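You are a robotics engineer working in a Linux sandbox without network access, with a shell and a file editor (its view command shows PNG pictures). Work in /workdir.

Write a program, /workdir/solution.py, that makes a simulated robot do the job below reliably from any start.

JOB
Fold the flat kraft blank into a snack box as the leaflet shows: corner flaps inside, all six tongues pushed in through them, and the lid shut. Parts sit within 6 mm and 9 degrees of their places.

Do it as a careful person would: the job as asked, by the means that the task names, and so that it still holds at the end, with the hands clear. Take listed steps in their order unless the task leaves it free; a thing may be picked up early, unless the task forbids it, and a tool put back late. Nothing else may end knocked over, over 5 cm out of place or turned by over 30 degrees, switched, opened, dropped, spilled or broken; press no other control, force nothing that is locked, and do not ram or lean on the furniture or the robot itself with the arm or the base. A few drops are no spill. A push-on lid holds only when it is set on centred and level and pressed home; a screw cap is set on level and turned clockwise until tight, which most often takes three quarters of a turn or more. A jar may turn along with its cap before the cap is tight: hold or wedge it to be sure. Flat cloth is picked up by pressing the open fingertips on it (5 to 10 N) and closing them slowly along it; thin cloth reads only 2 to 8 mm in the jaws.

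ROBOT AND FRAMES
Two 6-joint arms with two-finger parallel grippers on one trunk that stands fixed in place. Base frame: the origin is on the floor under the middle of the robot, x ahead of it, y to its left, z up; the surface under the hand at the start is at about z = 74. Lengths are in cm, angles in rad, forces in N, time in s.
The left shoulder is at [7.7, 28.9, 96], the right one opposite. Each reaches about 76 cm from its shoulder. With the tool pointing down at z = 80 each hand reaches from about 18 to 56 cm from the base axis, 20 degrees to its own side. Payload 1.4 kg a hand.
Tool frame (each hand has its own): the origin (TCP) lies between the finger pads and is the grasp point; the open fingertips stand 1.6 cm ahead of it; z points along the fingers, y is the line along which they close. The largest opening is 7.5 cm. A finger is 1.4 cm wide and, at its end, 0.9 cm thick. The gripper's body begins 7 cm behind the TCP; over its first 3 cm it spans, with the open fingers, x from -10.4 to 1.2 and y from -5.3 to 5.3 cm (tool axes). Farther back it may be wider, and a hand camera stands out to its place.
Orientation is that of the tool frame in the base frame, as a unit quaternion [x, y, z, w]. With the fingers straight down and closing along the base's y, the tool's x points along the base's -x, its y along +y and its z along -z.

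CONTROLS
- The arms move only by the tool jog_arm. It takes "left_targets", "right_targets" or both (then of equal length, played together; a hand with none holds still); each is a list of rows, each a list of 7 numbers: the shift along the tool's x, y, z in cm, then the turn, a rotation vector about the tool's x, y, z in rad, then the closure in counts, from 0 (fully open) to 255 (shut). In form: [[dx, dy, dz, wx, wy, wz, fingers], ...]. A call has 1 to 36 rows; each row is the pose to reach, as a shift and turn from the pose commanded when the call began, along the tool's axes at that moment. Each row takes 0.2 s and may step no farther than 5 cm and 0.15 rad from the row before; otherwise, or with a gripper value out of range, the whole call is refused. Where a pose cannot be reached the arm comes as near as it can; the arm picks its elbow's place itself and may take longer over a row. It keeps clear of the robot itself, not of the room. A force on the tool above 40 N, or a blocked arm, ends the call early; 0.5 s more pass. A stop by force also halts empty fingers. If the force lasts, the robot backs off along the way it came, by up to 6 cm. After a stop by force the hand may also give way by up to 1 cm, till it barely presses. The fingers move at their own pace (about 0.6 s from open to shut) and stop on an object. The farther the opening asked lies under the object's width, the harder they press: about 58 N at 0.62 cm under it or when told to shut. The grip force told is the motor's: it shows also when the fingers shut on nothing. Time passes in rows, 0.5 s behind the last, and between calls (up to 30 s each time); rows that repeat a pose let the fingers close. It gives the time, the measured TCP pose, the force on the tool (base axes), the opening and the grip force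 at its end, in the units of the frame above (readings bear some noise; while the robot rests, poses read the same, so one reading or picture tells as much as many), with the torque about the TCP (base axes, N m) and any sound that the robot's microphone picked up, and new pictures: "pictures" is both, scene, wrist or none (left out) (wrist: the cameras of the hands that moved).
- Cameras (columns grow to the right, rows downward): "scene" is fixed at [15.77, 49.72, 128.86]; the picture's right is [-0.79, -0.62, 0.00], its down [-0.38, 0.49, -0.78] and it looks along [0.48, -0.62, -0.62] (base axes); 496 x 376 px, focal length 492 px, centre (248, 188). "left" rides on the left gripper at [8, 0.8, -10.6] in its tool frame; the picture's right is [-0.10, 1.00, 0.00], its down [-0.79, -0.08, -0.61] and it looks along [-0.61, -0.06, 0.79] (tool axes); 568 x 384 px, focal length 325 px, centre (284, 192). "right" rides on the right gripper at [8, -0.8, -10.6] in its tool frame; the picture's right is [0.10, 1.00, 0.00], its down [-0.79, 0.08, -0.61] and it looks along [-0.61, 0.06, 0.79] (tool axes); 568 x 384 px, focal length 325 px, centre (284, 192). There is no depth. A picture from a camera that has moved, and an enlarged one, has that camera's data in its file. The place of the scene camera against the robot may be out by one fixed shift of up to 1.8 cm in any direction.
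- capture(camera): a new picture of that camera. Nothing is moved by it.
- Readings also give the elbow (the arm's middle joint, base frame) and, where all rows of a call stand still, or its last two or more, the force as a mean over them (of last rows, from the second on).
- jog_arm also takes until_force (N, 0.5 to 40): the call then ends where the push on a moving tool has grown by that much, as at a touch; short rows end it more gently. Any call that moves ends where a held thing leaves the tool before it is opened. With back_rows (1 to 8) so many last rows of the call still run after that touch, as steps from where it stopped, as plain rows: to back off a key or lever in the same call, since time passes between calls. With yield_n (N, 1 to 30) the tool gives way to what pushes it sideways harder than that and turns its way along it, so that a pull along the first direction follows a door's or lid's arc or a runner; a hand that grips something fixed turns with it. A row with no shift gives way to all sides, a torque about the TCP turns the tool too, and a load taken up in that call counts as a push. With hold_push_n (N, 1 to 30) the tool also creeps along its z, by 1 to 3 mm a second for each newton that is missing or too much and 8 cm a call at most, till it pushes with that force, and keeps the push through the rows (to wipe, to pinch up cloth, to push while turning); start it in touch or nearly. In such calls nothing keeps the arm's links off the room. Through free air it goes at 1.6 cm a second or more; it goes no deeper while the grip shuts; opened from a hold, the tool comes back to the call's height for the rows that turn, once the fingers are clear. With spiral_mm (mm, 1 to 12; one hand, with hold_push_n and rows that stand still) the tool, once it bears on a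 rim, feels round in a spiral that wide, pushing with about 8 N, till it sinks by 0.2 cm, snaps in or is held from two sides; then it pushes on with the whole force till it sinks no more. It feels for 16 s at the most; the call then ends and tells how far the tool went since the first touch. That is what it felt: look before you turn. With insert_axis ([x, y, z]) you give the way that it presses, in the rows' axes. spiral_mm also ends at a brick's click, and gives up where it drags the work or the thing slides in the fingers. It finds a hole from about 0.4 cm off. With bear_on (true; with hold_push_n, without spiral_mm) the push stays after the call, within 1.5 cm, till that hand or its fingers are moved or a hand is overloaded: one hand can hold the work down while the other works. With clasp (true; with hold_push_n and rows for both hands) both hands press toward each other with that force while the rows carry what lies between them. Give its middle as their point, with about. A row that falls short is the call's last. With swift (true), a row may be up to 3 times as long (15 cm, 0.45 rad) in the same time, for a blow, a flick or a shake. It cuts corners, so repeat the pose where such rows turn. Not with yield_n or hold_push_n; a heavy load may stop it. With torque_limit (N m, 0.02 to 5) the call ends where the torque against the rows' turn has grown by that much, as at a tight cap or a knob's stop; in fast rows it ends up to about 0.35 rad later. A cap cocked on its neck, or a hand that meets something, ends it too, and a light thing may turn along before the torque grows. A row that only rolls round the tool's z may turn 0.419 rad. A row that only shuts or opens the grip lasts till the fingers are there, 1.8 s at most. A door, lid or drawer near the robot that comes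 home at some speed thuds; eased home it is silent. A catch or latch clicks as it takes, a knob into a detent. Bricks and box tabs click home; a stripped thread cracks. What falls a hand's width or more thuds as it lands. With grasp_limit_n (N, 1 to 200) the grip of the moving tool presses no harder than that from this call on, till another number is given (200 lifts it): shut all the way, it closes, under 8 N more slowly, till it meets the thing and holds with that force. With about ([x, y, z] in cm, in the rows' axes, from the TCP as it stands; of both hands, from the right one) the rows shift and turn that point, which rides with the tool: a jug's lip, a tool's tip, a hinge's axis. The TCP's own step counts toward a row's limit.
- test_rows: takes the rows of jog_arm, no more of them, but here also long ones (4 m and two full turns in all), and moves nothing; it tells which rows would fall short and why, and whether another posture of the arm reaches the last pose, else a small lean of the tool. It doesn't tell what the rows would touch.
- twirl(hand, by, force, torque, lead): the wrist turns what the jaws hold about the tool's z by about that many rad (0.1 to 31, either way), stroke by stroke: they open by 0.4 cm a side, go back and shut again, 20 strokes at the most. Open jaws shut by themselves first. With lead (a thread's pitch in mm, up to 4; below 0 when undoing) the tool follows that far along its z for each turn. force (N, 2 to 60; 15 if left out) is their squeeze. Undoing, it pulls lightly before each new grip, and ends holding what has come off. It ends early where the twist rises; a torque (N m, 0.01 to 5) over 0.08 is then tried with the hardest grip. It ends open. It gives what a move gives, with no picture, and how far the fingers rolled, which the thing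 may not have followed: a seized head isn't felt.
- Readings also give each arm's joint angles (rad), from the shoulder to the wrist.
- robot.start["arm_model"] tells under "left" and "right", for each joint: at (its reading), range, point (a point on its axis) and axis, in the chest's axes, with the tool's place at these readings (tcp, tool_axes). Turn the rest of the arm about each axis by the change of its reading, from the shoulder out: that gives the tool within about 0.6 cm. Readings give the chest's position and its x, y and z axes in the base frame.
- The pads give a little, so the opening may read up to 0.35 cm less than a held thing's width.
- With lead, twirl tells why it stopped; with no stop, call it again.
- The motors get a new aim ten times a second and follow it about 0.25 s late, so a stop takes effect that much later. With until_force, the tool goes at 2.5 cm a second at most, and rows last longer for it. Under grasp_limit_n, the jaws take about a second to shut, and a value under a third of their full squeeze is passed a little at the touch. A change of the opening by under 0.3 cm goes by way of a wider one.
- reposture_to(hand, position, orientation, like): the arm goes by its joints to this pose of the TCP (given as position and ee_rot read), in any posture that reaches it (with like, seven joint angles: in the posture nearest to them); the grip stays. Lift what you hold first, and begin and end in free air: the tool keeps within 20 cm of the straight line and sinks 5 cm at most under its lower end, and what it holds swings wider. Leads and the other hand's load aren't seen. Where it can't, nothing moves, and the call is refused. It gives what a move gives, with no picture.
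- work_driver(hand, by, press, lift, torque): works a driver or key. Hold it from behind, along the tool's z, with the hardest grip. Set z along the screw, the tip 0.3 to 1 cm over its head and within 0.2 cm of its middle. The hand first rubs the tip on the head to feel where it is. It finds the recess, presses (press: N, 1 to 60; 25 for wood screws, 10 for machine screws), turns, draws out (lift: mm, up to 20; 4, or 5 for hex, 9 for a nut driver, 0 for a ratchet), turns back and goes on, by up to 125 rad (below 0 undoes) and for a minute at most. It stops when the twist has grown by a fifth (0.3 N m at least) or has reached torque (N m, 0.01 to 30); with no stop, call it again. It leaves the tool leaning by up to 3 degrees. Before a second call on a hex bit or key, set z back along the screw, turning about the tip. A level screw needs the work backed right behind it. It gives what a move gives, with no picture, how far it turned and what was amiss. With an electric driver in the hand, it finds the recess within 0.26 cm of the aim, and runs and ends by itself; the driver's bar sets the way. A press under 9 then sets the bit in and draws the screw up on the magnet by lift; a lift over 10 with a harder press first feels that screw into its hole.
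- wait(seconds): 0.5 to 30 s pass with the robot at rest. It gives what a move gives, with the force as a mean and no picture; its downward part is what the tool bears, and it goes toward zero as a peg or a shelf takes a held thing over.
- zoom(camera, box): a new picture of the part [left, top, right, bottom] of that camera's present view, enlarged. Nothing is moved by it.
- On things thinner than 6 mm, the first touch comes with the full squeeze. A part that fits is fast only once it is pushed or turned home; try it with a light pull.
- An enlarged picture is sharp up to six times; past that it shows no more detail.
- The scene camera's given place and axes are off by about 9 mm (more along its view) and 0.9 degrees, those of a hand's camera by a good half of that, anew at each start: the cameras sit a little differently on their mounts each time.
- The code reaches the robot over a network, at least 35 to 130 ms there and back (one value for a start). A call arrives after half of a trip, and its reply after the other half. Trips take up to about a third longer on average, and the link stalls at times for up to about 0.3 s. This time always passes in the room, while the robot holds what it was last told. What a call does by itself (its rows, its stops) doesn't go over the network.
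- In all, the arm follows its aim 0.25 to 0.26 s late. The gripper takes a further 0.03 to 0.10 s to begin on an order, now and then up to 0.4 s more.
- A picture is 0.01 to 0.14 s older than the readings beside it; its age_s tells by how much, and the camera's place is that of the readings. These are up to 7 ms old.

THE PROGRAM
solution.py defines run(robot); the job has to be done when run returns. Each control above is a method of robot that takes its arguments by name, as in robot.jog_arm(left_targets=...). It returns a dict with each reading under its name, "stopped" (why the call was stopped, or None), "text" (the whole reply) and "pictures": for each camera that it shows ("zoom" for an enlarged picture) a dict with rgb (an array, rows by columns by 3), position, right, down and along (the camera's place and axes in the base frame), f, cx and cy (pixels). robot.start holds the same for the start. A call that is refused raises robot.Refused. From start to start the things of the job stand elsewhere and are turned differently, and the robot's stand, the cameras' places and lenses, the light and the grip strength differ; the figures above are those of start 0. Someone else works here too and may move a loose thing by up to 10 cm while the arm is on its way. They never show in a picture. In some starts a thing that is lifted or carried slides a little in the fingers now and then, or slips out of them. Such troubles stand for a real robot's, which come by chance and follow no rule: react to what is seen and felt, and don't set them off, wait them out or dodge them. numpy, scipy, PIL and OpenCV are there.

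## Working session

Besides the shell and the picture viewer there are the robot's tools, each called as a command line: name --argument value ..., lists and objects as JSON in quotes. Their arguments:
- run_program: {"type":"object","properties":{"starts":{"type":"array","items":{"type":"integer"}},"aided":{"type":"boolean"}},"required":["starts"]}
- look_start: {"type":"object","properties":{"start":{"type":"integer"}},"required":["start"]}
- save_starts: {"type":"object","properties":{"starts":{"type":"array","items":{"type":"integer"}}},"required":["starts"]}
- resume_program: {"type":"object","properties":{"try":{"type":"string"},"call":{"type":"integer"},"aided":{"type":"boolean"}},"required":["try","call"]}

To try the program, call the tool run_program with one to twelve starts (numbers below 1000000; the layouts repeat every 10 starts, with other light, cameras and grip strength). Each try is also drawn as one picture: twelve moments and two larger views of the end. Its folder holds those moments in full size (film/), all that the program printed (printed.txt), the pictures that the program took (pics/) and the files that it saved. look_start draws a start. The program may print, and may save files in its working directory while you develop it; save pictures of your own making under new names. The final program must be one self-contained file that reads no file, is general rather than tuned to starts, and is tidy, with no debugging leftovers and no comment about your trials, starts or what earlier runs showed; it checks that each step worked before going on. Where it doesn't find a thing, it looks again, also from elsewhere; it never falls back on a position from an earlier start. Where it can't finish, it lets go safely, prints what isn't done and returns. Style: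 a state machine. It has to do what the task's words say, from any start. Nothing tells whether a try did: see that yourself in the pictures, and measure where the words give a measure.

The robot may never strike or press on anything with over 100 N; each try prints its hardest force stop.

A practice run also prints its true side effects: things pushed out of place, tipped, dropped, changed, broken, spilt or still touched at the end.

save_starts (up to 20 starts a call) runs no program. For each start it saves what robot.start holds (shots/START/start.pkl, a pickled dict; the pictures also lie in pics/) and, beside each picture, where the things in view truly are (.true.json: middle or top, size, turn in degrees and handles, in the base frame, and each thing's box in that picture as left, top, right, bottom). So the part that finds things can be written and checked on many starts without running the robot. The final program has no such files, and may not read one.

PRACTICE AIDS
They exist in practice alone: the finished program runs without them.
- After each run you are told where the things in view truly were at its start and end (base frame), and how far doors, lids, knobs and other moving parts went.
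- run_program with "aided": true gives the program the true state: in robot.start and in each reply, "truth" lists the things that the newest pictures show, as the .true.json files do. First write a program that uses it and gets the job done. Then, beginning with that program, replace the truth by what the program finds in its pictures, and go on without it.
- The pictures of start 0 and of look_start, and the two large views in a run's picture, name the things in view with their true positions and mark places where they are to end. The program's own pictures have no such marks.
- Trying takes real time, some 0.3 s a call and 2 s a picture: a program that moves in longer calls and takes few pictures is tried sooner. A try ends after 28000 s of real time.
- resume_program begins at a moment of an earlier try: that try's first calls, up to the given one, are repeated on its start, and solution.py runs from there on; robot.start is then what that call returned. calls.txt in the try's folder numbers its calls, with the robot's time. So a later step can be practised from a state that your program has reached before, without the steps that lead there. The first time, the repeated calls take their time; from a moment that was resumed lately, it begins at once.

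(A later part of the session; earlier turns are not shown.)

```bash
cd /workdir; cat src/d_vision.py src/e_motion.py src/f_calib.py
```

```text
from c_card import *  # DEV

# ---------------------------------------------------------------- seeing

DARK = 80  # Nothing but the robot is darker than this.


def stated_pose(picture):
    u, _, v = np.linalg.svd(np.c_[picture["right"], picture["down"], picture["along"]])
    return Pose(picture["position"], u @ v)


class View:
    """A picture and the pose of its camera."""

    def __init__(self, picture, pose):
        self.rgb, self.pose, self.prior = picture["rgb"], pose, pose
        self.f, self.centre = picture["f"], vec(picture["cx"], picture["cy"]) - 0.5
        self.size = vec(*self.rgb.shape[1::-1])
        self.tone = np.log(self.rgb.astype("f4") + 12)

    def project(self, points):
        """Pixels, and the points in the camera's axes."""
        seen = (points - self.pose.p) @ self.pose.R
        return self.centre + self.f * seen[..., :2] / np.maximum(seen[..., 2:], 1), seen

    def inside(self, pixels, seen, border=3):
        return np.all((pixels > border) & (pixels < self.size - 1 - border), -1) & (seen[..., 2] > 2)

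    def lines(self, card):
        """Of the card's edge points that face this camera: number, place, pixel, direction, place in the camera."""
        points, ways = card.edge_points()
        index = np.flatnonzero(~card.hides(self.pose.p, points))
        pixels, seen = self.project(points[index])
        along = self.project(points[index] + 0.05 * ways[index])[0] - pixels
        return index, points[index], pixels, along / (np.linalg.norm(along, axis=1)[:, None] + 1e-9), seen

    def read(self, image, pixels):
        return cv2.remap(image, pixels[..., 0].astype("f4"), pixels[..., 1].astype("f4"),
                         cv2.INTER_LINEAR, borderMode=cv2.BORDER_REPLICATE)

    def edge_field(self, blur):
        """The direction of the edges at each pixel, as the cosine and sine of twice its angle."""
        smooth = cv2.GaussianBlur(self.tone, (0, 0), 1.2)
        gx, gy = cv2.Sobel(smooth, cv2.CV_32F, 1, 0) / 8, cv2.Sobel(smooth, cv2.CV_32F, 0, 1) / 8
        xx, yy, xy = (gx * gx).sum(2), (gy * gy).sum(2), (gx * gy).sum(2)
        field = np.stack([yy - xx, -2 * xy], -1) / (xx + yy + 2e-4)[..., None]
        field[cv2.dilate((self.rgb.max(2) < DARK).astype("u1"), np.ones((5, 5))) > 0] = 0
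        return cv2.GaussianBlur(field, (0, 0), blur) - cv2.GaussianBlur(field, (0, 0), 5 * blur)

    def align(self, card, reach=60):
        """Turn and shift the camera so that the card's lines lie roughly on those of the picture."""
        half = reach // 2
        field = cv2.resize(self.edge_field(1.5), None, fx=0.5, fy=0.5, interpolation=cv2.INTER_AREA)
        shape, field = field.shape, np.pad(field, ((half, half), (half, half), (0, 0)))
        _, _, pixels, along, seen = self.lines(card)
        angle, best = np.arctan2(along[:, 1], along[:, 0]), (-np.inf,)
        for roll in np.radians(np.arange(-7.5, 7.6, 1.5)):
            for scale in (0.94, 0.97, 1, 1.03, 1.06):
                moved = (pixels - self.centre) @ rot(Z * roll)[:2, :2].T * scale + self.centre
                ok = self.inside(moved, seen)
                cells, twice = (moved[ok] / 2).astype(int), 2 * (angle[ok] + roll)
                stencil = np.zeros(shape, "f4")
                np.add.at(stencil, (cells[:, 1], cells[:, 0]), np.c_[np.cos(twice), np.sin(twice)])
                _, score, _, (u, v) = cv2.minMaxLoc(cv2.matchTemplate(field, stencil, cv2.TM_CCORR))
                best = max(best, (score, roll, scale, 2 * (u - half), 2 * (v - half)))
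        _, roll, scale, du, dv = best
        self.pose = self.pose @ Pose(R=rot(vec(dv / self.f, -du / self.f, -roll)))
        self.pose = self.pose.backed(np.median(seen[:, 2]) * (1 / scale - 1))

    def match(self, card, reach):
        """Look across each line of the card for the picture's edge, within reach pixels."""
        lines = self.lines(card)
        index, points, pixels, along, seen = (item[self.inside(lines[2], lines[4])] for item in lines)
        if not len(index):
            return None
        across, steps = np.c_[-along[:, 1], along[:, 0]], np.arange(-reach - 4, reach + 4.01, 0.5)
        rays = pixels[:, None] + steps[:, None] * across[:, None]
        profile = sum(self.read(self.tone, rays + k * along[:, None]) for k in (-1.5, 0, 1.5)) / 3
        dark = maximum_filter1d(profile.max(2) < np.log(DARK + 12), 9, axis=1)
        step = 2 * np.linalg.norm(gaussian_filter1d(profile, 1.6, axis=1, order=1), axis=2)
        groove = 12 * gaussian_filter1d(profile.mean(2), 2.4, axis=1, order=2)
        strength = np.where((EDGE_KIND[index] == RIM)[:, None], step, groove)
        before, at, after, steps = strength[:, :-2], strength[:, 1:-1], strength[:, 2:], steps[1:-1]
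        peak = (at > before) & (at >= after) & (at > 0.008) & ~dark[:, 1:-1] & (np.abs(steps) <= reach)
        trust = np.where(peak, at / (np.abs(at) + 0.03), 0)
        pick = np.arange(len(index)), (trust * np.exp(-0.85 * (steps / reach) ** 2)).argmax(1)
        bend = np.minimum(before[pick] - 2 * at[pick] + after[pick], -1e-9)
        offset = steps[pick[1]] + 0.5 * np.clip(0.5 * (before[pick] - after[pick]) / bend, -0.5, 0.5)
        slope = np.c_[across, -(across * seen[:, :2]).sum(1) / seen[:, 2]] * self.f / seen[:, 2:]
        return dict(index=index, points=points, slope=slope @ self.pose.R.T, offset=offset, trust=trust[pick],
                    open=~dark[:, dark.shape[1] // 2], scale=self.f / seen[:, 2])


class Fit:
    """Fits the card's pose and creases, and the cameras' poses, to the edges in some views.

    Each is held to its first value within a spread: cm and degrees for poses, degrees for creases."""

    def __init__(self, card, views, pose_spread, crease_spread, view_spread, reaches=(10, 7, 5, 3, 3, 2)):
        self.prior, self.card, self.views = card, card, views
        in_radians = vec(1, 1, 1, *np.radians([1, 1, 1]))
        spread = np.r_[vec(*pose_spread) * in_radians, np.radians([crease_spread.get(n, 0) for n in NAMES]),
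                       np.tile(vec(*view_spread) * in_radians, len(views))]
        self.weight = 1 / np.maximum(spread, 1e-5) ** 2
        for reach in reaches:
            self.step(reach)
        self.matches = [view.match(self.card, 2) for view in views]

    def drift(self):
        def apart(now, then):
            return np.r_[now.p - then.p, rotvec(now.R @ then.R.T)]
        return np.concatenate([apart(self.card.pose, self.prior.pose),
                               np.radians([self.card.angles[n] - self.prior.angles[n] for n in NAMES])]
                              + [apart(view.pose, view.prior) for view in self.views])

    def step(self, reach):
        card, first = self.card, 6 + len(NAMES)
        pivots, axes = (np.array([card.creases[name][k] for name in NAMES]) for k in (0, 1))
        blocks = [np.zeros((0, len(self.weight) + 3))]
        for k, view in enumerate(self.views):
            found = view.match(card, reach)
            if found is None:
                continue
            slope, points = found["slope"], found["points"]
            rows = np.zeros((len(slope), len(self.weight)))
            rows[:, :6] = np.c_[slope, np.cross(points - card.pose.p, slope)]
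            rows[:, 6:first] = ((np.cross(points, slope) @ axes.T - slope @ np.cross(axes, pivots).T)
                                * MOVED_BY[EDGE_PART[found["index"]]])
            rows[:, first + 6 * k:first + 6 * k + 6] = -np.c_[slope, np.cross(points - view.pose.p, slope)]
            noise = np.hypot(max(0.35 * reach, 0.6), 0.025 * found["scale"])
            blocks.append(np.c_[rows, found["offset"], found["trust"], noise])
        table = np.vstack(blocks)
        rows, (offset, trust, noise) = table[:, :-3], table[:, -3:].T
        drift, change = self.drift(), np.zeros(len(self.weight))
        for _ in range(5):
            weight = 0.25 * trust / (noise ** 2 + 2 * (offset - rows @ change) ** 2)
            self.information = rows.T @ (rows * weight[:, None]) + np.diag(self.weight)
            change = np.linalg.solve(self.information, rows.T @ (weight * offset) - self.weight * drift)
        self.card = Card(Pose(card.pose.p + change[:3], rot(change[3:6]) @ card.pose.R),
                         {n: card.angles[n] + np.degrees(d) for n, d in zip(NAMES, change[6:first])})
        for view, d in zip(self.views, change[first:].reshape(-1, 6)):
            view.pose = Pose(view.pose.p + d[:3], rot(d[3:]) @ view.pose.R)

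    def support(self, names=NAMES):
        """How many of the edge points of these parts lie on an edge, and how many are in open view."""
        hits = shown = 0
        for found in filter(None, self.matches):
            mine = np.isin(EDGE_PART[found["index"]], [NAMES.index(name) for name in names]) & found["open"]
            hits += np.sum(mine & (found["trust"] > 0) & (np.abs(found["offset"]) < 0.8 + 0.03 * found["scale"]))
            shown += np.sum(mine)
        return int(hits), int(shown)
from d_vision import *  # DEV

# ---------------------------------------------------------------- moving

SHUT, OPEN, WIDEST = 0.0, 7.5, 7.5
FRICTION = vec(2, 5.5, 3.5, 4.5, 3.5, 3.3) / 1000  # How far each joint trails its command, in rad.
STIFFNESS = vec(80, 80, 80, 10, 10, 10) * 100  # Of each joint, in N cm a rad.


class Trouble(Exception):
    """A step did not go as planned."""


class Hand:
    """One arm: its model, what it was last told and what it last read."""

    def __init__(self, name, reply):
        self.name, self.model = name, ArmModel(1 if name == "left" else -1)
        self.read(reply)
        self.resync()
        self.gap = OPEN

    def read(self, reply):
        self.reading = Pose(reply[self.name + "_position"],
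                            Rotation.from_quat(reply[self.name + "_ee_rot"]).as_matrix())
        q = np.delete(vec(*reply[self.name + "_joint angles"]), 2)
        pose, points, axes = self.model.forward(q)
        tcp = pose.backed(TIP).p
        slopes = np.cross(axes, tcp - points).T
        self.q = q + slopes.T @ np.linalg.solve(slopes @ slopes.T + 100 * np.eye(3), self.reading.p - tcp)
        self.opening, self.force = reply[self.name + "_opening"], vec(*reply[self.name + "_force"])

    def resync(self):
        self.sent, self.goal, self.trim = self.reading, self.q, np.zeros(6)
        self.push = self.pushing = np.zeros(3)

    @property
    def pose(self):
        return self.model.true_pose(self.q)

    @property
    def target(self):
        return self.model.true_pose(self.goal)

    def joints_for(self, pose):
        q = self.model.joints_for(pose)
        if q is None:
            raise Trouble(f"the {self.name} hand cannot reach {pose.p.round(1)}")
        return q

    def row(self, q, gap):
        """Take the next aim, led by what friction holds back. Gives the TCP's pose and the closure."""
        moving = np.clip(np.abs(q - self.goal) / FRICTION, 0, 1)
        self.trim = self.trim + moving * (np.sign(q - self.goal) * FRICTION - self.trim)
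        self.goal, self.gap = q, gap
        self.pushing = self.pushing + np.clip(self.push - self.pushing, -1.5, 1.5)
        lead = self.trim + self.levers(q) @ self.pushing / STIFFNESS
        return self.model.forward(q + lead)[0].backed(TIP), 255 * (1 - gap / WIDEST)

    def levers(self, q):
        pose, points, axes = self.model.forward(q)
        return np.cross(axes, pose.p - points)

    def felt(self):
        """The force with which the fingertips push, from how far the joints trail their command."""
        behind = self.model.inverse(self.sent.backed(-TIP).p, self.sent.R) - self.trim - self.q
        return np.linalg.lstsq(self.levers(self.q), STIFFNESS * behind, rcond=None)[0]

    def line(self, poses, step=1.0, gap=None):
        """Joint angles and openings along straight lines through the poses."""
        track, last = [], self.target
        for pose in poses:
            shift, angle = last.gap(pose)
            count = max(1, int(np.ceil(max(shift / step, angle / min(0.11, 0.1 * step)))))
            track += [self.joints_for(last.toward(pose, (k + 1) / count)) for k in range(count)]
            last = pose
        return [(q, self.gap if gap is None else gap) for q in track]

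    def swing(self, joints, gap=None):
        """Joint angles and openings along straight lines in joint space."""
        whole, start = [], self.goal
        for end in joints:
            count = 1
            while True:
                track = [start + (end - start) * k / count for k in range(count + 1)]
                poses = [self.model.forward(q)[0] for q in track]
                worst = max(max(shift / 3.2, angle / 0.125) for shift, angle in map(Pose.gap, poses, poses[1:]))
                if worst <= 1:
                    break
                count = max(count + 1, int(count * worst))
            whole, start = whole + track[1:] + [end], end
        return [(q, self.gap if gap is None else gap) for q in whole]


class Rig:
    """The robot with its two hands and three cameras."""

    def __init__(self, robot):
        self.robot = robot
        self.left, self.right = self.hands = Hand("left", robot.start), Hand("right", robot.start)
        self.sounds = []
        for hand in self.hands:
            hand.model.mount = hand.reading.backed(-TIP).inv() @ stated_pose(robot.start["pictures"][hand.name])

    def other(self, hand):
        return self.right if hand is self.left else self.left

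    def call(self, control, **arguments):
        reply = getattr(self.robot, control)(**arguments)
        if "left_position" in reply:
            for hand in self.hands:
                hand.read(reply)
        return reply

    def play(self, tracks, rest=0, **options):
        """Run the hands along their tracks together. A shorter track waits at its end."""
        count = max(map(len, tracks.values())) + rest
        for first in range(0, count, 36):
            targets = {}
            for hand, track in tracks.items():
                back, rows = hand.sent.inv(), []
                for k in range(first, min(first + 36, count)):
                    hand.sent, closure = hand.row(*track[min(k, len(track) - 1)])
                    shift = back @ hand.sent
                    rows.append([*map(float, shift.p), *map(float, rotvec(shift.R)), int(round(closure))])
                targets[hand.name + "_targets"] = rows
            reply = self.call("jog_arm", **targets, **options)
            if reply["stopped"] or "out of reach" in reply["text"]:
                for hand in tracks:
                    hand.resync()
                raise Trouble(f"a move ended early: {reply['stopped'] or reply['text']}")
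        return reply

    def move(self, hand, *poses, step=1.0, gap=None, rest=0):
        return self.play({hand: hand.line(poses, step, gap)}, rest)

    def swing(self, hand, pose, gap=None, rest=0):
        return self.play({hand: hand.swing([hand.joints_for(pose)], gap)}, rest)

    def grip(self, hand, gap, **options):
        return self.play({hand: [(hand.goal, gap)]}, 1, **options)

    def press(self, hand, force):
        """Let a hand that touches something push on it with this force from now on."""
        hand.push = np.array(force, float)
        self.play({hand: [(hand.goal, hand.gap)]}, int(np.abs(hand.push - hand.pushing).max() / 1.5))

    def settle(self, hand, within=0.08, tries=3):
        """Lead the command until the hand has come to its goal."""
        for _ in range(tries):
            if np.linalg.norm(hand.target.p - hand.pose.p) < within:
                break
            hand.trim = np.clip(hand.trim + 0.9 * (hand.goal - hand.q), -0.03, 0.03)
            self.play({hand: [(hand.goal, hand.gap)]})

    def picture(self, camera, box=None):
        if box is None:
            return self.call("capture", camera=camera)["pictures"][camera]
        return self.call("zoom", camera=camera, box=[int(edge) for edge in box])["pictures"]["zoom"]

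    def view(self, hand, box=None):
        return View(self.picture(hand.name, box), hand.model.camera(hand.q))
from e_motion import *  # DEV

# ---------------------------------------------------------------- calibration

STILL = (0, 0, 0, 0, 0, 0)
FINGER_MARK = vec(0.55, 0.1, -0.1)  # The middle of a fingertip's outline, from the inner edge of its end.


def find_fingertip(view, guess):
    """The pixel in the middle of the last 3 mm of the dark finger whose tip is near the guess."""
    grey = cv2.GaussianBlur(view.rgb.max(2).astype("f4"), (0, 0), 1.0)
    threshold = (np.percentile(grey, 3) + np.percentile(grey, 70)) / 2
    count, labels, stats, _ = cv2.connectedComponentsWithStats((grey < min(threshold, 110)).astype("u1"))
    low = [k for k in range(1, count) if stats[k, 1] + stats[k, 3] == len(grey) and stats[k, 1] > 0]
    if not low:
        return None
    v, u = np.nonzero(labels == max(low, key=lambda k: stats[k, 4]))
    end = v < v.min() + 0.2 * view.f / guess[2]
    return vec(u[end].mean(), v[end].mean())


class Calibration:
    """Gathers what the hand cameras saw of the still blank and of their own fingers, and fits the arm models."""

    def __init__(self, hands, card):
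        self.hands, self.card = hands, card
        self.sights, self.marks = [], []

    def add_sight(self, hand, view, first):
        if first:
            view.align(self.card)
        view.prior = view.pose
        fit = Fit(self.card, [view], STILL, {}, (1, 1, 1, 3, 3, 3), (14, 10, 7, 5, 3, 3, 2, 2))
        hits, shown = fit.support()
        if hits < max(200, 0.65 * shown):
            return False
        self.sights.append((self.hands.index(hand), hand.q, self.card.pose.inv() @ view.pose))
        self.solve()
        return True

    def solve(self):
        size = len(CAL_MEAN)
        for _ in range(3):
            rows = [np.c_[np.diag(1 / np.tile(CAL_SPREAD, 2)), np.zeros((2 * size, 3))],
                    np.c_[np.zeros((3, 2 * size)), np.eye(3) / 100]]
            misses = [(CAL_MEAN - hand.model.cal) / CAL_SPREAD for hand in self.hands] + [np.zeros(3)]
            for k, q, seen in self.sights:
                model, seen = self.hands[k].model, self.card.pose @ seen
                camera, slopes = model.camera(q), np.zeros((6, 2 * size + 3))
                slopes[:, k * size:(k + 1) * size] = model.camera_slopes(q)
                slopes[:, -3:] = -np.c_[np.eye(6)[:, :2], np.r_[np.cross(Z, seen.p - self.card.pose.p), Z]]
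                weigh = np.block([[np.eye(3) / 0.07, -skew(18 * seen.R[:, 2]) / 0.07],
                                  [np.zeros((3, 3)), np.eye(3) / 0.0025]])
                rows.append(weigh @ slopes)
                misses.append(weigh @ np.r_[seen.p - camera.p, rotvec(seen.R @ camera.R.T)])
            for k, point, ray in self.marks:
                camera = self.hands[k].model.camera_in_hand()
                arm = point - camera.p
                seen = arm @ camera.R
                weigh = np.c_[np.eye(2), -seen[:2] / seen[2]] @ camera.R.T / 0.015
                slopes = np.zeros((2, 2 * size + 3))
                slopes[:, k * size + MOUNT.start:k * size + MOUNT.stop] = weigh @ np.c_[-np.eye(3), skew(arm)]
                rows.append(slopes)
                misses.append((ray * seen[2] - seen[:2]) / 0.015)
            change = np.linalg.lstsq(np.vstack(rows), np.concatenate(misses), rcond=None)[0]
            for k, hand in enumerate(self.hands):
                hand.model.cal += change[k * size:(k + 1) * size]
            pose = self.card.pose
            self.card = self.card.moved(Pose(pose.p + (*change[-3:-1], 0), rot(Z * change[-1]) @ pose.R))
        self.misses = misses[3:]
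```

```bash
cd /workdir; cat src/g_plan.py src/h_work.py
```

```text
from f_calib import *  # DEV

# ---------------------------------------------------------------- keeping clear

TIP_HALF, TIP_THICK, TIP_LENGTH = 0.7, 0.9, 1.3
# The steps of a finger behind its tip: least x, most x, thickness, and from where to where along z.
FINGER_STEPS = ((-3.3, 0.7, 1.05, -3.0, -TIP_LENGTH), (-4.8, 0.7, 1.7, -4.7, -3.0),
                (-7.8, 0.8, 2.4, -6.4, -4.7), (-10.4, 1.0, 2.8, -8.1, -6.4))
# The body, the motor, the camera's bar and the camera: least x, most x, half width, and from where to where along z.
BODY_BLOCKS = ((-10.4, 1.2, 5.3, -11.6, -8.1), (-7.5, -1.3, 3.1, -18.0, -11.6),
               (-1.3, 7.0, 1.5, -14.5, -11.5), (6.2, 10.8, 2.9, -15.8, -11.4))
GRID_LOW, GRID_STEP, GRID_SIZE = vec(-15, 0, -22), 0.2, (150, 55, 130)
ARM_RADII = vec(3.4, 4, 4, 4.6, 4.3, 4.3, 4.3, 5.5, 4.5, 4.5, 4.5)
BENCH = vec(14.2, 90.5)  # The front and the top of what the arms stand on.


def wanted_room(z):
    """The clearance that a part of the hand should have, by its place along the fingers."""
    return 0.3 + 0.09 * np.abs(z)


class HandShape:
    """The hand at one opening, but for its fingertips: a table of distances, and points on its surface."""

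    known = {}

    @classmethod
    def of(cls, gap):
        gap = round(2 * gap) / 2
        if gap not in cls.known:
            cls.known[gap] = cls(gap)
        return cls.known[gap]

    def __init__(self, gap):
        boxes = [((x0, gap / 2, z0), (x1, gap / 2 + t, z1)) for x0, x1, t, z0, z1 in FINGER_STEPS]
        boxes += [((x0, -half, z0), (x1, half, z1)) for x0, x1, half, z0, z1 in BODY_BLOCKS]
        axes = np.ix_(*(GRID_LOW[k] + GRID_STEP * (np.arange(GRID_SIZE[k], dtype="f4") + 0.5) for k in range(3)))
        distance, skin, corners = np.inf, [], []
        for low, high in boxes:
            x, y, z = (np.maximum(low[k] - axes[k], axes[k] - high[k]) for k in range(3))
            outside = np.sqrt(np.maximum(x, 0) ** 2 + np.maximum(y, 0) ** 2 + np.maximum(z, 0) ** 2)
            distance = np.minimum(distance, outside + np.minimum(np.maximum(np.maximum(x, y), z), 0))
            grid = np.stack(np.meshgrid(*(np.linspace(a, b, int((b - a) / 1.6) + 2) for a, b in zip(low, high))), -1)
            ends = ((grid == low) | (grid == high)).sum(-1)
            skin.append(grid[ends > 0])
            corners.append(grid[ends == 3])
        self.lack = (wanted_room(axes[2]) - distance).astype("f4").ravel()
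        skin.append([(0, gap / 2 + 0.3, 0)])
        self.skin, self.corners = (np.unique(np.vstack([np.vstack(v), np.vstack(v) * (1, -1, 1)]), axis=0)
                                   for v in (skin, corners))

    def shortfall(self, p, R, points):
        """For each hand pose, by how much the nearest of the points is too near."""
        local = (points[None] - p[:, None]).astype("f4") @ R.astype("f4")
        local[..., 1] = np.abs(local[..., 1])
        cells = np.clip((local - GRID_LOW.astype("f4")) / GRID_STEP, 0, np.array(GRID_SIZE, "f4") - 1).astype("i4")
        return self.lack[(cells[..., 0] * GRID_SIZE[1] + cells[..., 1]) * GRID_SIZE[2] + cells[..., 2]].max(1, initial=-9)


def arm_spheres(model, q, p, R):
    """The middles of spheres that cover the arm from its wrist to its shoulder."""
    angles = q - JOINT_SQUARE
    swing, pitches = -model.side * angles[:, :1], np.cumsum(angles[:, 1:4], 1).T[..., None]
    out = np.cos(swing) * X + np.sin(swing) * Y
    ahead, up = np.cos(pitches) * out - np.sin(pitches) * Z, np.sin(pitches) * out + np.cos(pitches) * Z
    wrist, shoulder = p + R @ WRIST_IN_HAND, vec(6, 30 * model.side, 96) + 2 * out
    return np.stack([wrist, wrist + 8 * ahead[2] - 0.5 * up[2], wrist + 5 * ahead[2] + 4 * up[2]]
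                    + [wrist + WRIST_DROP * up[2] - 6 * k * ahead[1] for k in range(4)]
                    + [shoulder + UPPER_ARM * k / 4 * up[0] for k in (4, 3, 2, 1)], 1)


def spread_card():
    """Points over all panels, each with the distance from the fingertips within which it counts."""
    rows = []
    for name in PANELS:
        x0, x1, y0, y1 = PARTS[name][3]
        nx, ny = 4 * int((x1 - x0) / 1.4 + 1), 4 * int((y1 - y0) / 1.4 + 1)
        for i in range(nx + 1):
            for j in range(ny + 1):
                level = (i % 2 + j % 2 == 0) + (i % 4 + j % 4 == 0) + (i in (0, nx) or j in (0, ny))
                rows.append((NAMES.index(name), x0 + (x1 - x0) * i / nx, y0 + (y1 - y0) * j / ny, 0,
                             (4.5, 9, 99, 99)[level]))
    rows = np.array(rows)
    return rows[:, 0].astype(int), rows[:, 1:4], rows[:, 4]


SKIN_PART, SKIN_POINT, SKIN_RANGE = spread_card()


def card_skin(card, near, without=()):
    R = np.array([card.frames[name].R for name in NAMES])[SKIN_PART]
    points = np.einsum("nij,nj->ni", R, SKIN_POINT) + np.array([card.frames[name].p for name in NAMES])[SKIN_PART]
    wanted = ~np.isin(SKIN_PART, [NAMES.index(name) for name in without])
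    return points[wanted & (np.linalg.norm(points - near, axis=1) < SKIN_RANGE)]


class Room:
    """What one hand has to keep clear of, besides the card: the table, standing things and the other arm."""

    def __init__(self, hand, things, other=None, other_q=None, other_gap=0):
        self.model, self.things, self.spheres = hand.model, things, np.full((len(ARM_RADII), 3), 999.0)
        if other is not None:
            pose = other.model.true_pose(other_q)
            self.things = np.vstack([things, pose @ HandShape.of(other_gap).skin])
            self.spheres = arm_spheres(other.model, other_q[None], pose.p[None], pose.R[None])[0]

    def joints(self, p, R):
        back = self.model.foot().inv()
        return self.model.inverse(back @ p, back.R @ R) - self.model.cal[ZEROS]

    def shortfall(self, q, p, R, gap, points):
        """For each pose, by how much the hand or arm comes too near to anything, in cm."""
        shape, middle = HandShape.of(gap), p.mean(0)
        points = np.vstack([points, self.things])
        points = points[np.linalg.norm(points - middle, axis=1) < 32 + np.ptp(p, axis=0).max()]
        heights = p[:, 2:] + R[:, 2] @ shape.corners.T - TABLE
        arm = arm_spheres(self.model, q, p, R)
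        body = np.concatenate([arm, (p[:, None] + (R @ [(-4.4, -7.5, -1.5, 8.5), (0,) * 4,
                                                        (-14, -9, -9, -13.5)]).transpose(0, 2, 1))], 1)
        radii = np.r_[ARM_RADII, 3.5, 5.5, 5.5, 3]
        between = np.linalg.norm(body[:, :, None] - self.spheres, axis=3) - radii[:, None] - ARM_RADII
        near = np.linalg.norm(arm[:, :5, None] - points[::5], axis=3).min(2, initial=99) - ARM_RADII[:5]
        bench = np.linalg.norm(np.maximum(body[..., ::2] - BENCH, 0), axis=2) - radii - 3 * (np.arange(len(radii)) == 0)
        return np.max([shape.shortfall(p, R, points), (wanted_room(shape.corners[:, 2]) - heights).max(1),
                       3 * (2 - bench.min(1)), 10 * (-1.2 - q[:, 3]),
                       2 - between.min((1, 2)), 2 - near.min(1), (2 + TABLE + ARM_RADII - arm[..., 2]).max(1)], 0)


class Touch:
    """A station of a stroke: the card as it then is, and where the fingertips are to be.

    With a normal, the tips stand on the plane through the point. `finger` picks one finger of an open hand.
    The tool's axes are those of the stroke, turned by `ride`."""

    def __init__(self, card, point, normal=None, gap=SHUT, finger=0, back=0.0, ride=np.eye(3), without=()):
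        self.card, self.point, self.normal, self.ride = card, point, normal, ride
        self.gap, self.finger, self.back, self.without = gap, finger, back, without

    def place(self, axes):
        R = self.ride @ axes
        p = self.point - R[..., 2] * self.back - R[..., 1] * self.finger * (self.gap + TIP_THICK) / 2
        if self.normal is not None:
            half = vec(TIP_HALF, TIP_THICK / 2 if self.finger else TIP_THICK + self.gap / 2, 0)
            p = p + (np.abs(self.normal @ R) @ half)[..., None] * self.normal
        return p, R

    def pose(self, axes):
        return Pose(*self.place(axes))


def spread_axes():
    """Tool axes spread over all the ways in which a hand may be held."""
    count = 230
    height = np.linspace(-0.998, 0.25, count)
    around = 2.39996 * np.arange(count)
    ways = np.c_[np.sqrt(1 - height ** 2) * np.cos(around), np.sqrt(1 - height ** 2) * np.sin(around), height]
    return np.array([aim(way, x=(-1, 0.01, 0.02)) @ turn(Z, roll) for way in ways for roll in range(0, 360, 20)])


ALL_AXES = spread_axes()
PINCH_AXES = np.array([turn(Z, angle) @ aim(X, y=way) for angle in range(0, 360, 5) for way in (Z, -Z)])


def stroke_cost(room, touches, R, liking):
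    """The cost of a stroke with each of the tool axes R, and its worst shortfall of clearance."""
    cost, worst = np.zeros(len(R)) + liking(R), np.full(len(R), -np.inf)
    places = [touch.place(R) for touch in touches]
    joints = [room.joints(*place) for place in places]
    spare = np.min([np.minimum(q - JOINT_LOW, JOINT_HIGH - q).min(1) for q in joints], 0)
    stretch = np.min([q[:, 2] for q in joints], 0)
    cost += np.where(spare > 0.07, 3 * np.maximum(0.25 - spare, 0) + np.maximum(0.7 - stretch, 0), np.inf)
    for k in np.argsort([min(k % 3, 1) for k in range(len(touches))], kind="stable"):
        live = np.flatnonzero(cost + 3 * np.maximum(worst, 0) < np.min(cost) + 8)
        worst[np.setdiff1d(np.arange(len(R)), live)] = np.inf
        if len(live):
            touch = touches[k]
            lack = room.shortfall(joints[k][live], places[k][0][live], places[k][1][live], touch.gap,
                                  card_skin(touch.card, touch.point, touch.without))
            worst[live] = np.maximum(worst[live], lack)
    return cost + 3 * np.maximum(worst, 0) + 0.3 * np.maximum(worst, -1), worst


def best_axes(room, touches, liking=lambda R: 0, choices=ALL_AXES, refine=True):
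    """The tool axes with which a stroke is best made, its cost and its worst shortfall of clearance."""
    random = np.random.default_rng(0)
    for spread in (0.12, 0.05, 0) if refine else (0,):
        cost, worst = stroke_cost(room, touches, choices, liking)
        order = np.argsort(cost)[:5]
        best = choices[order[0]], cost[order[0]], worst[order[0]]
        wobble = Rotation.from_rotvec(random.normal(0, spread, (30, 3)) * (np.arange(30) > 0)[:, None]).as_matrix()
        choices = (wobble[:, None] @ choices[order]).reshape(-1, 3, 3)
    return best


def find_way(room, start, end, gap, card):
    """Joint angles from which to which the arm swings to get from start to end without touching anything."""
    model, random = room.model, np.random.default_rng(0)

    def lack(joints):
        poses = [model.true_pose(q) for q in joints]
        p, R = np.array([pose.p for pose in poses]), np.array([pose.R for pose in poses])
        points = card_skin(card, p[p[:, 2].argmin()])
        tips = p[:, None] + R[:, None, :, 1] * vec(-0.5, 0.5)[:, None] * gap
        near = np.linalg.norm(tips[:, :, None] - points, axis=3).min((1, 2))
        return np.max([room.shortfall(np.array(joints), p, R, gap, points), 1.8 - near, TABLE + 1.5 - p[:, 2]], 0)

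    def free(a, b):
        count = int(np.abs(nodes[a] - nodes[b]) @ LEVERS / 1.5) + 2
        joints = nodes[a] + np.linspace(0, 1, count)[:, None] * (nodes[b] - nodes[a])
        allowed = np.max([ends[k] - np.abs(joints - nodes[k]) @ LEVERS / 12 for k in (0, 1)], 0)
        return np.all(lack(joints) < np.maximum(allowed, 0) + 0.15)

    def offer(q):
        if q is not None and lack([q])[0] < np.maximum(ends - np.abs(q - nodes[:2]) @ LEVERS / 12, 0).max():
            nodes.append(q)

    nodes, ends = [start, end], lack([start, end]) + 0.2
    for attempt in range(7):
        for _ in range(30):
            share = random.choice([0, 1, random.uniform()], p=(0.35, 0.35, 0.3))
            near = model.true_pose(start + share * (end - start))
            reach = random.uniform(2, 9 + 4 * attempt)
            pose = near.backed(reach * random.uniform()).shifted(reach * (random.uniform() * Z + random.normal(0, 0.2, 3)))
            q = model.joints_for(Pose(pose.p, rot(random.normal(0, 0.02 * reach, 3)) @ pose.R), 0.08)
            offer(q)
            if q is not None and attempt > 1:
                offer(q - np.eye(6)[0] * random.uniform(0.1, 0.6))
        lengths = np.abs(np.array(nodes)[:, None] - nodes) @ LEVERS + 3
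        if attempt == 0:
            verdicts = {}
        for pair, verdict in verdicts.items():
            lengths[pair] *= verdict
        for _ in range(150):
            before = dijkstra(lengths, indices=0, return_predecessors=True)[1]
            if before[1] < 0:
                break
            way = [1]
            while way[0]:
                way.insert(0, before[way[0]])
            for a, b in zip(way, way[1:]):
                if (a, b) not in verdicts:
                    verdicts[a, b] = verdicts[b, a] = free(a, b)
                if not verdicts[a, b]:
                    lengths[a, b] = lengths[b, a] = 0
                    break
            else:
                return [nodes[k] for k in way[1:]]
    return None


LEVERS = vec(40, 35, 30, 22, 18, 9)  # About how far the hand moves with each joint, in cm a rad.
from g_plan import *  # DEV

# ---------------------------------------------------------------- basic strokes

MIRROR = np.diag([1.0, -1, 1])
ONE_FINGER = 2.5  # The opening at which one finger works alone.


def held(hand, heading, dip, roll):
    """Tool axes from the left hand's heading, dip and roll in degrees; the right hand's are their mirror image."""
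    R = turn(Z, heading) @ turn(Y, dip - 90) @ DOWN @ turn(Z, roll)
    return R if hand.model.side > 0 else MIRROR @ R @ MIRROR


def grid(hand, headings, dips, rolls):
    return np.array([held(hand, heading, dip, roll) for heading in headings for dip in dips for roll in rolls])


def lower_finger(R):
    return -np.sign(R[2, 1])


def sweep(card, name, angles, point, **options):
    """Stations at which a fingertip bears on the outside of a panel while that turns on its crease."""
    cards = [card.folded(**{name: angle}) for angle in angles]
    return [Touch(c, c.frames[name] @ (*point, -0.05), -c.frames[name].R[:, 2], **options) for c in cards]


class Work:
    """The two hands at the card. With the lid toward the robot, the left hand has the card's right side."""

    def __init__(self, rig, card, things):
        self.rig, self.card, self.things = rig, card, things

    def room(self, hand, beside=None):
        """What the hand has to keep clear of, with the other hand where it is, or at a pose and opening."""
        other = self.rig.other(hand)
        q, gap = (other.goal, other.gap) if beside is None else (other.joints_for(beside[0]), beside[1])
        return Room(hand, self.things, other, q, gap)

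    def choose(self, hand, touches, choices, liking=lambda R: 0, beside=None):
        """The best of some tool axes for a stroke."""
        cost, worst = stroke_cost(self.room(hand, beside), touches, choices, liking)
        best = np.argmin(cost)
        print("   choose", hand.name, aer(hand.model.side, choices[best]), "%.1f %.1f" % (cost[best], worst[best]))  # DEV
        if not np.isfinite(cost[best]):
            raise Trouble(f"the {hand.name} hand has no way to reach the card")
        return choices[best]

    def go(self, hand, pose, gap=SHUT):
        way = find_way(self.room(hand), hand.goal, hand.joints_for(pose), max(gap, hand.gap), self.card)
        if way is None:
            raise Trouble(f"the {hand.name} hand finds no free way")
        self.rig.play({hand: hand.swing(way, gap)})

    def follow(self, hand, touches, axes, step=1.0, rest=0):
        """Run through the stations, and take the card to be as at the last."""
        self.rig.move(hand, *[touch.pose(axes) for touch in touches], step=step, rest=rest)
        self.card = touches[-1].card

    def pin(self, hand, touch, axes, force=10):
        """Press on the card with the fingertips, so that it stays where it is."""
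        self.go(hand, touch.pose(axes).shifted(3 * Z), touch.gap)
        self.follow(hand, [touch], axes, step=0.7)
        self.rig.press(hand, -force * Z)

    def unpin(self, hand, lift=3):
        self.rig.press(hand, 0 * Z)
        self.rig.move(hand, hand.target.shifted(lift * Z))

    def parked(self, hand):
        return Pose((33, 24 * hand.model.side, 90), held(hand, -20, 75, 0))

    def park(self, hand):
        self.go(hand, self.parked(hand), hand.gap)


def carry(card, name, point, **options):
    """The station at which the jaws lie on both sides of a panel. The stroke's axes are then the panel's own."""
    frame = card.frames[name]
    return Touch(card, frame @ (*point, 0), ride=frame.R, without=(name,), **options)


def glide(start, goal, count, lead=1.8):
    """Poses of the card from start to goal, with the shift ahead of the turn."""
    return [Pose(start.toward(goal, min(1, lead * t)).p, start.toward(goal, t).R) for t in np.linspace(0, 1, count)]


def on_panel(name, along, inset):
    """A point of a panel: so far along its crease from the middle, and so far in from its outer edge."""
    _, point, way, (x0, x1, y0, y1) = PARTS[name]
    length = (x1 - x0) * abs(way[0]) + (y1 - y0) * abs(way[1])
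    return vec(*point) + (length - inset) * vec(*way) + along * np.abs(way[::-1])


def pinch_axes(name, slants):
    """Axes, in a panel's frame, of jaws that take its outer edge, at these slants in degrees."""
    way = vec(*PARTS[name][2], 0)
    return np.array([turn(Z, slant) @ aim(-way, y=side * Z) for slant in slants for side in (1, -1)])


def slip_under(card, name, along, finger, depth=0.6):
    """Stations at which one finger comes down beside a panel's outer edge and slides under it."""
    def station(inset, height, **options):
        x, y, _ = card.frames[name] @ (*on_panel(name, along, inset), 0)
        return Touch(card, vec(x, y, TABLE + height), Z, ONE_FINGER, finger, **options)
    edge = (card.frames[name] @ (*on_panel(name, along, 0), 0))[2] - TABLE
    low = max(0.08, edge - 1.3)
    return [station(-1.3, edge + 1.5), station(-1.3, low), station(depth, low, without=(name,))]


def leaning(hand, yaw, dip, lean):
    """Tool axes that point ahead at this dip, lean outward by so much, and are turned by yaw, all in degrees."""
    return turn(Z, yaw) @ turn(X, -hand.model.side * lean) @ held(hand, 0, dip, 0)


def flap_stroke(hand, card, name, along, dip, lean, last=150):
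    """Stations at which the side of the shut fingers bears on a low panel's edge, lifts it and lays it over."""
    out = card.frames[PARTS[name][0]].R @ (*PARTS[name][2], 0)
    yaw = np.degrees(np.arctan2(-out[0] * hand.model.side, out[1] * hand.model.side))
    first, edge = card.angles[name], (*on_panel(name, along, 0), 0)
    below = np.clip((card.frames[name] @ edge)[2] - TABLE - 0.1, 0, 0.7)

    def on_edge(angle, inset, height=0.0):
        folded = card.folded(**{name: angle})
        point = folded.frames[name] @ edge + (TIP_THICK - inset) * out + (height - below) * Z
        return Touch(folded, point, Z, ride=leaning(hand, yaw, dip, -2), without=(name,))

    inset = 1.5 - below
    beside = [on_edge(first, -0.9, 2.5), on_edge(first, -0.9), on_edge(first, inset)]
    lift = [on_edge(first + more, inset) for more in (4, 8, 14, 22) if first + more < 34]
    over = [sweep(card, name, [angle], on_panel(name, along, 0.8), without=(name,),
                  ride=leaning(hand, yaw, dip, np.interp(angle, (25, 80), (0, lean))))[0]
            for angle in np.linspace(max(36, first + 10), last, 11)]
    return beside, lift, over
```

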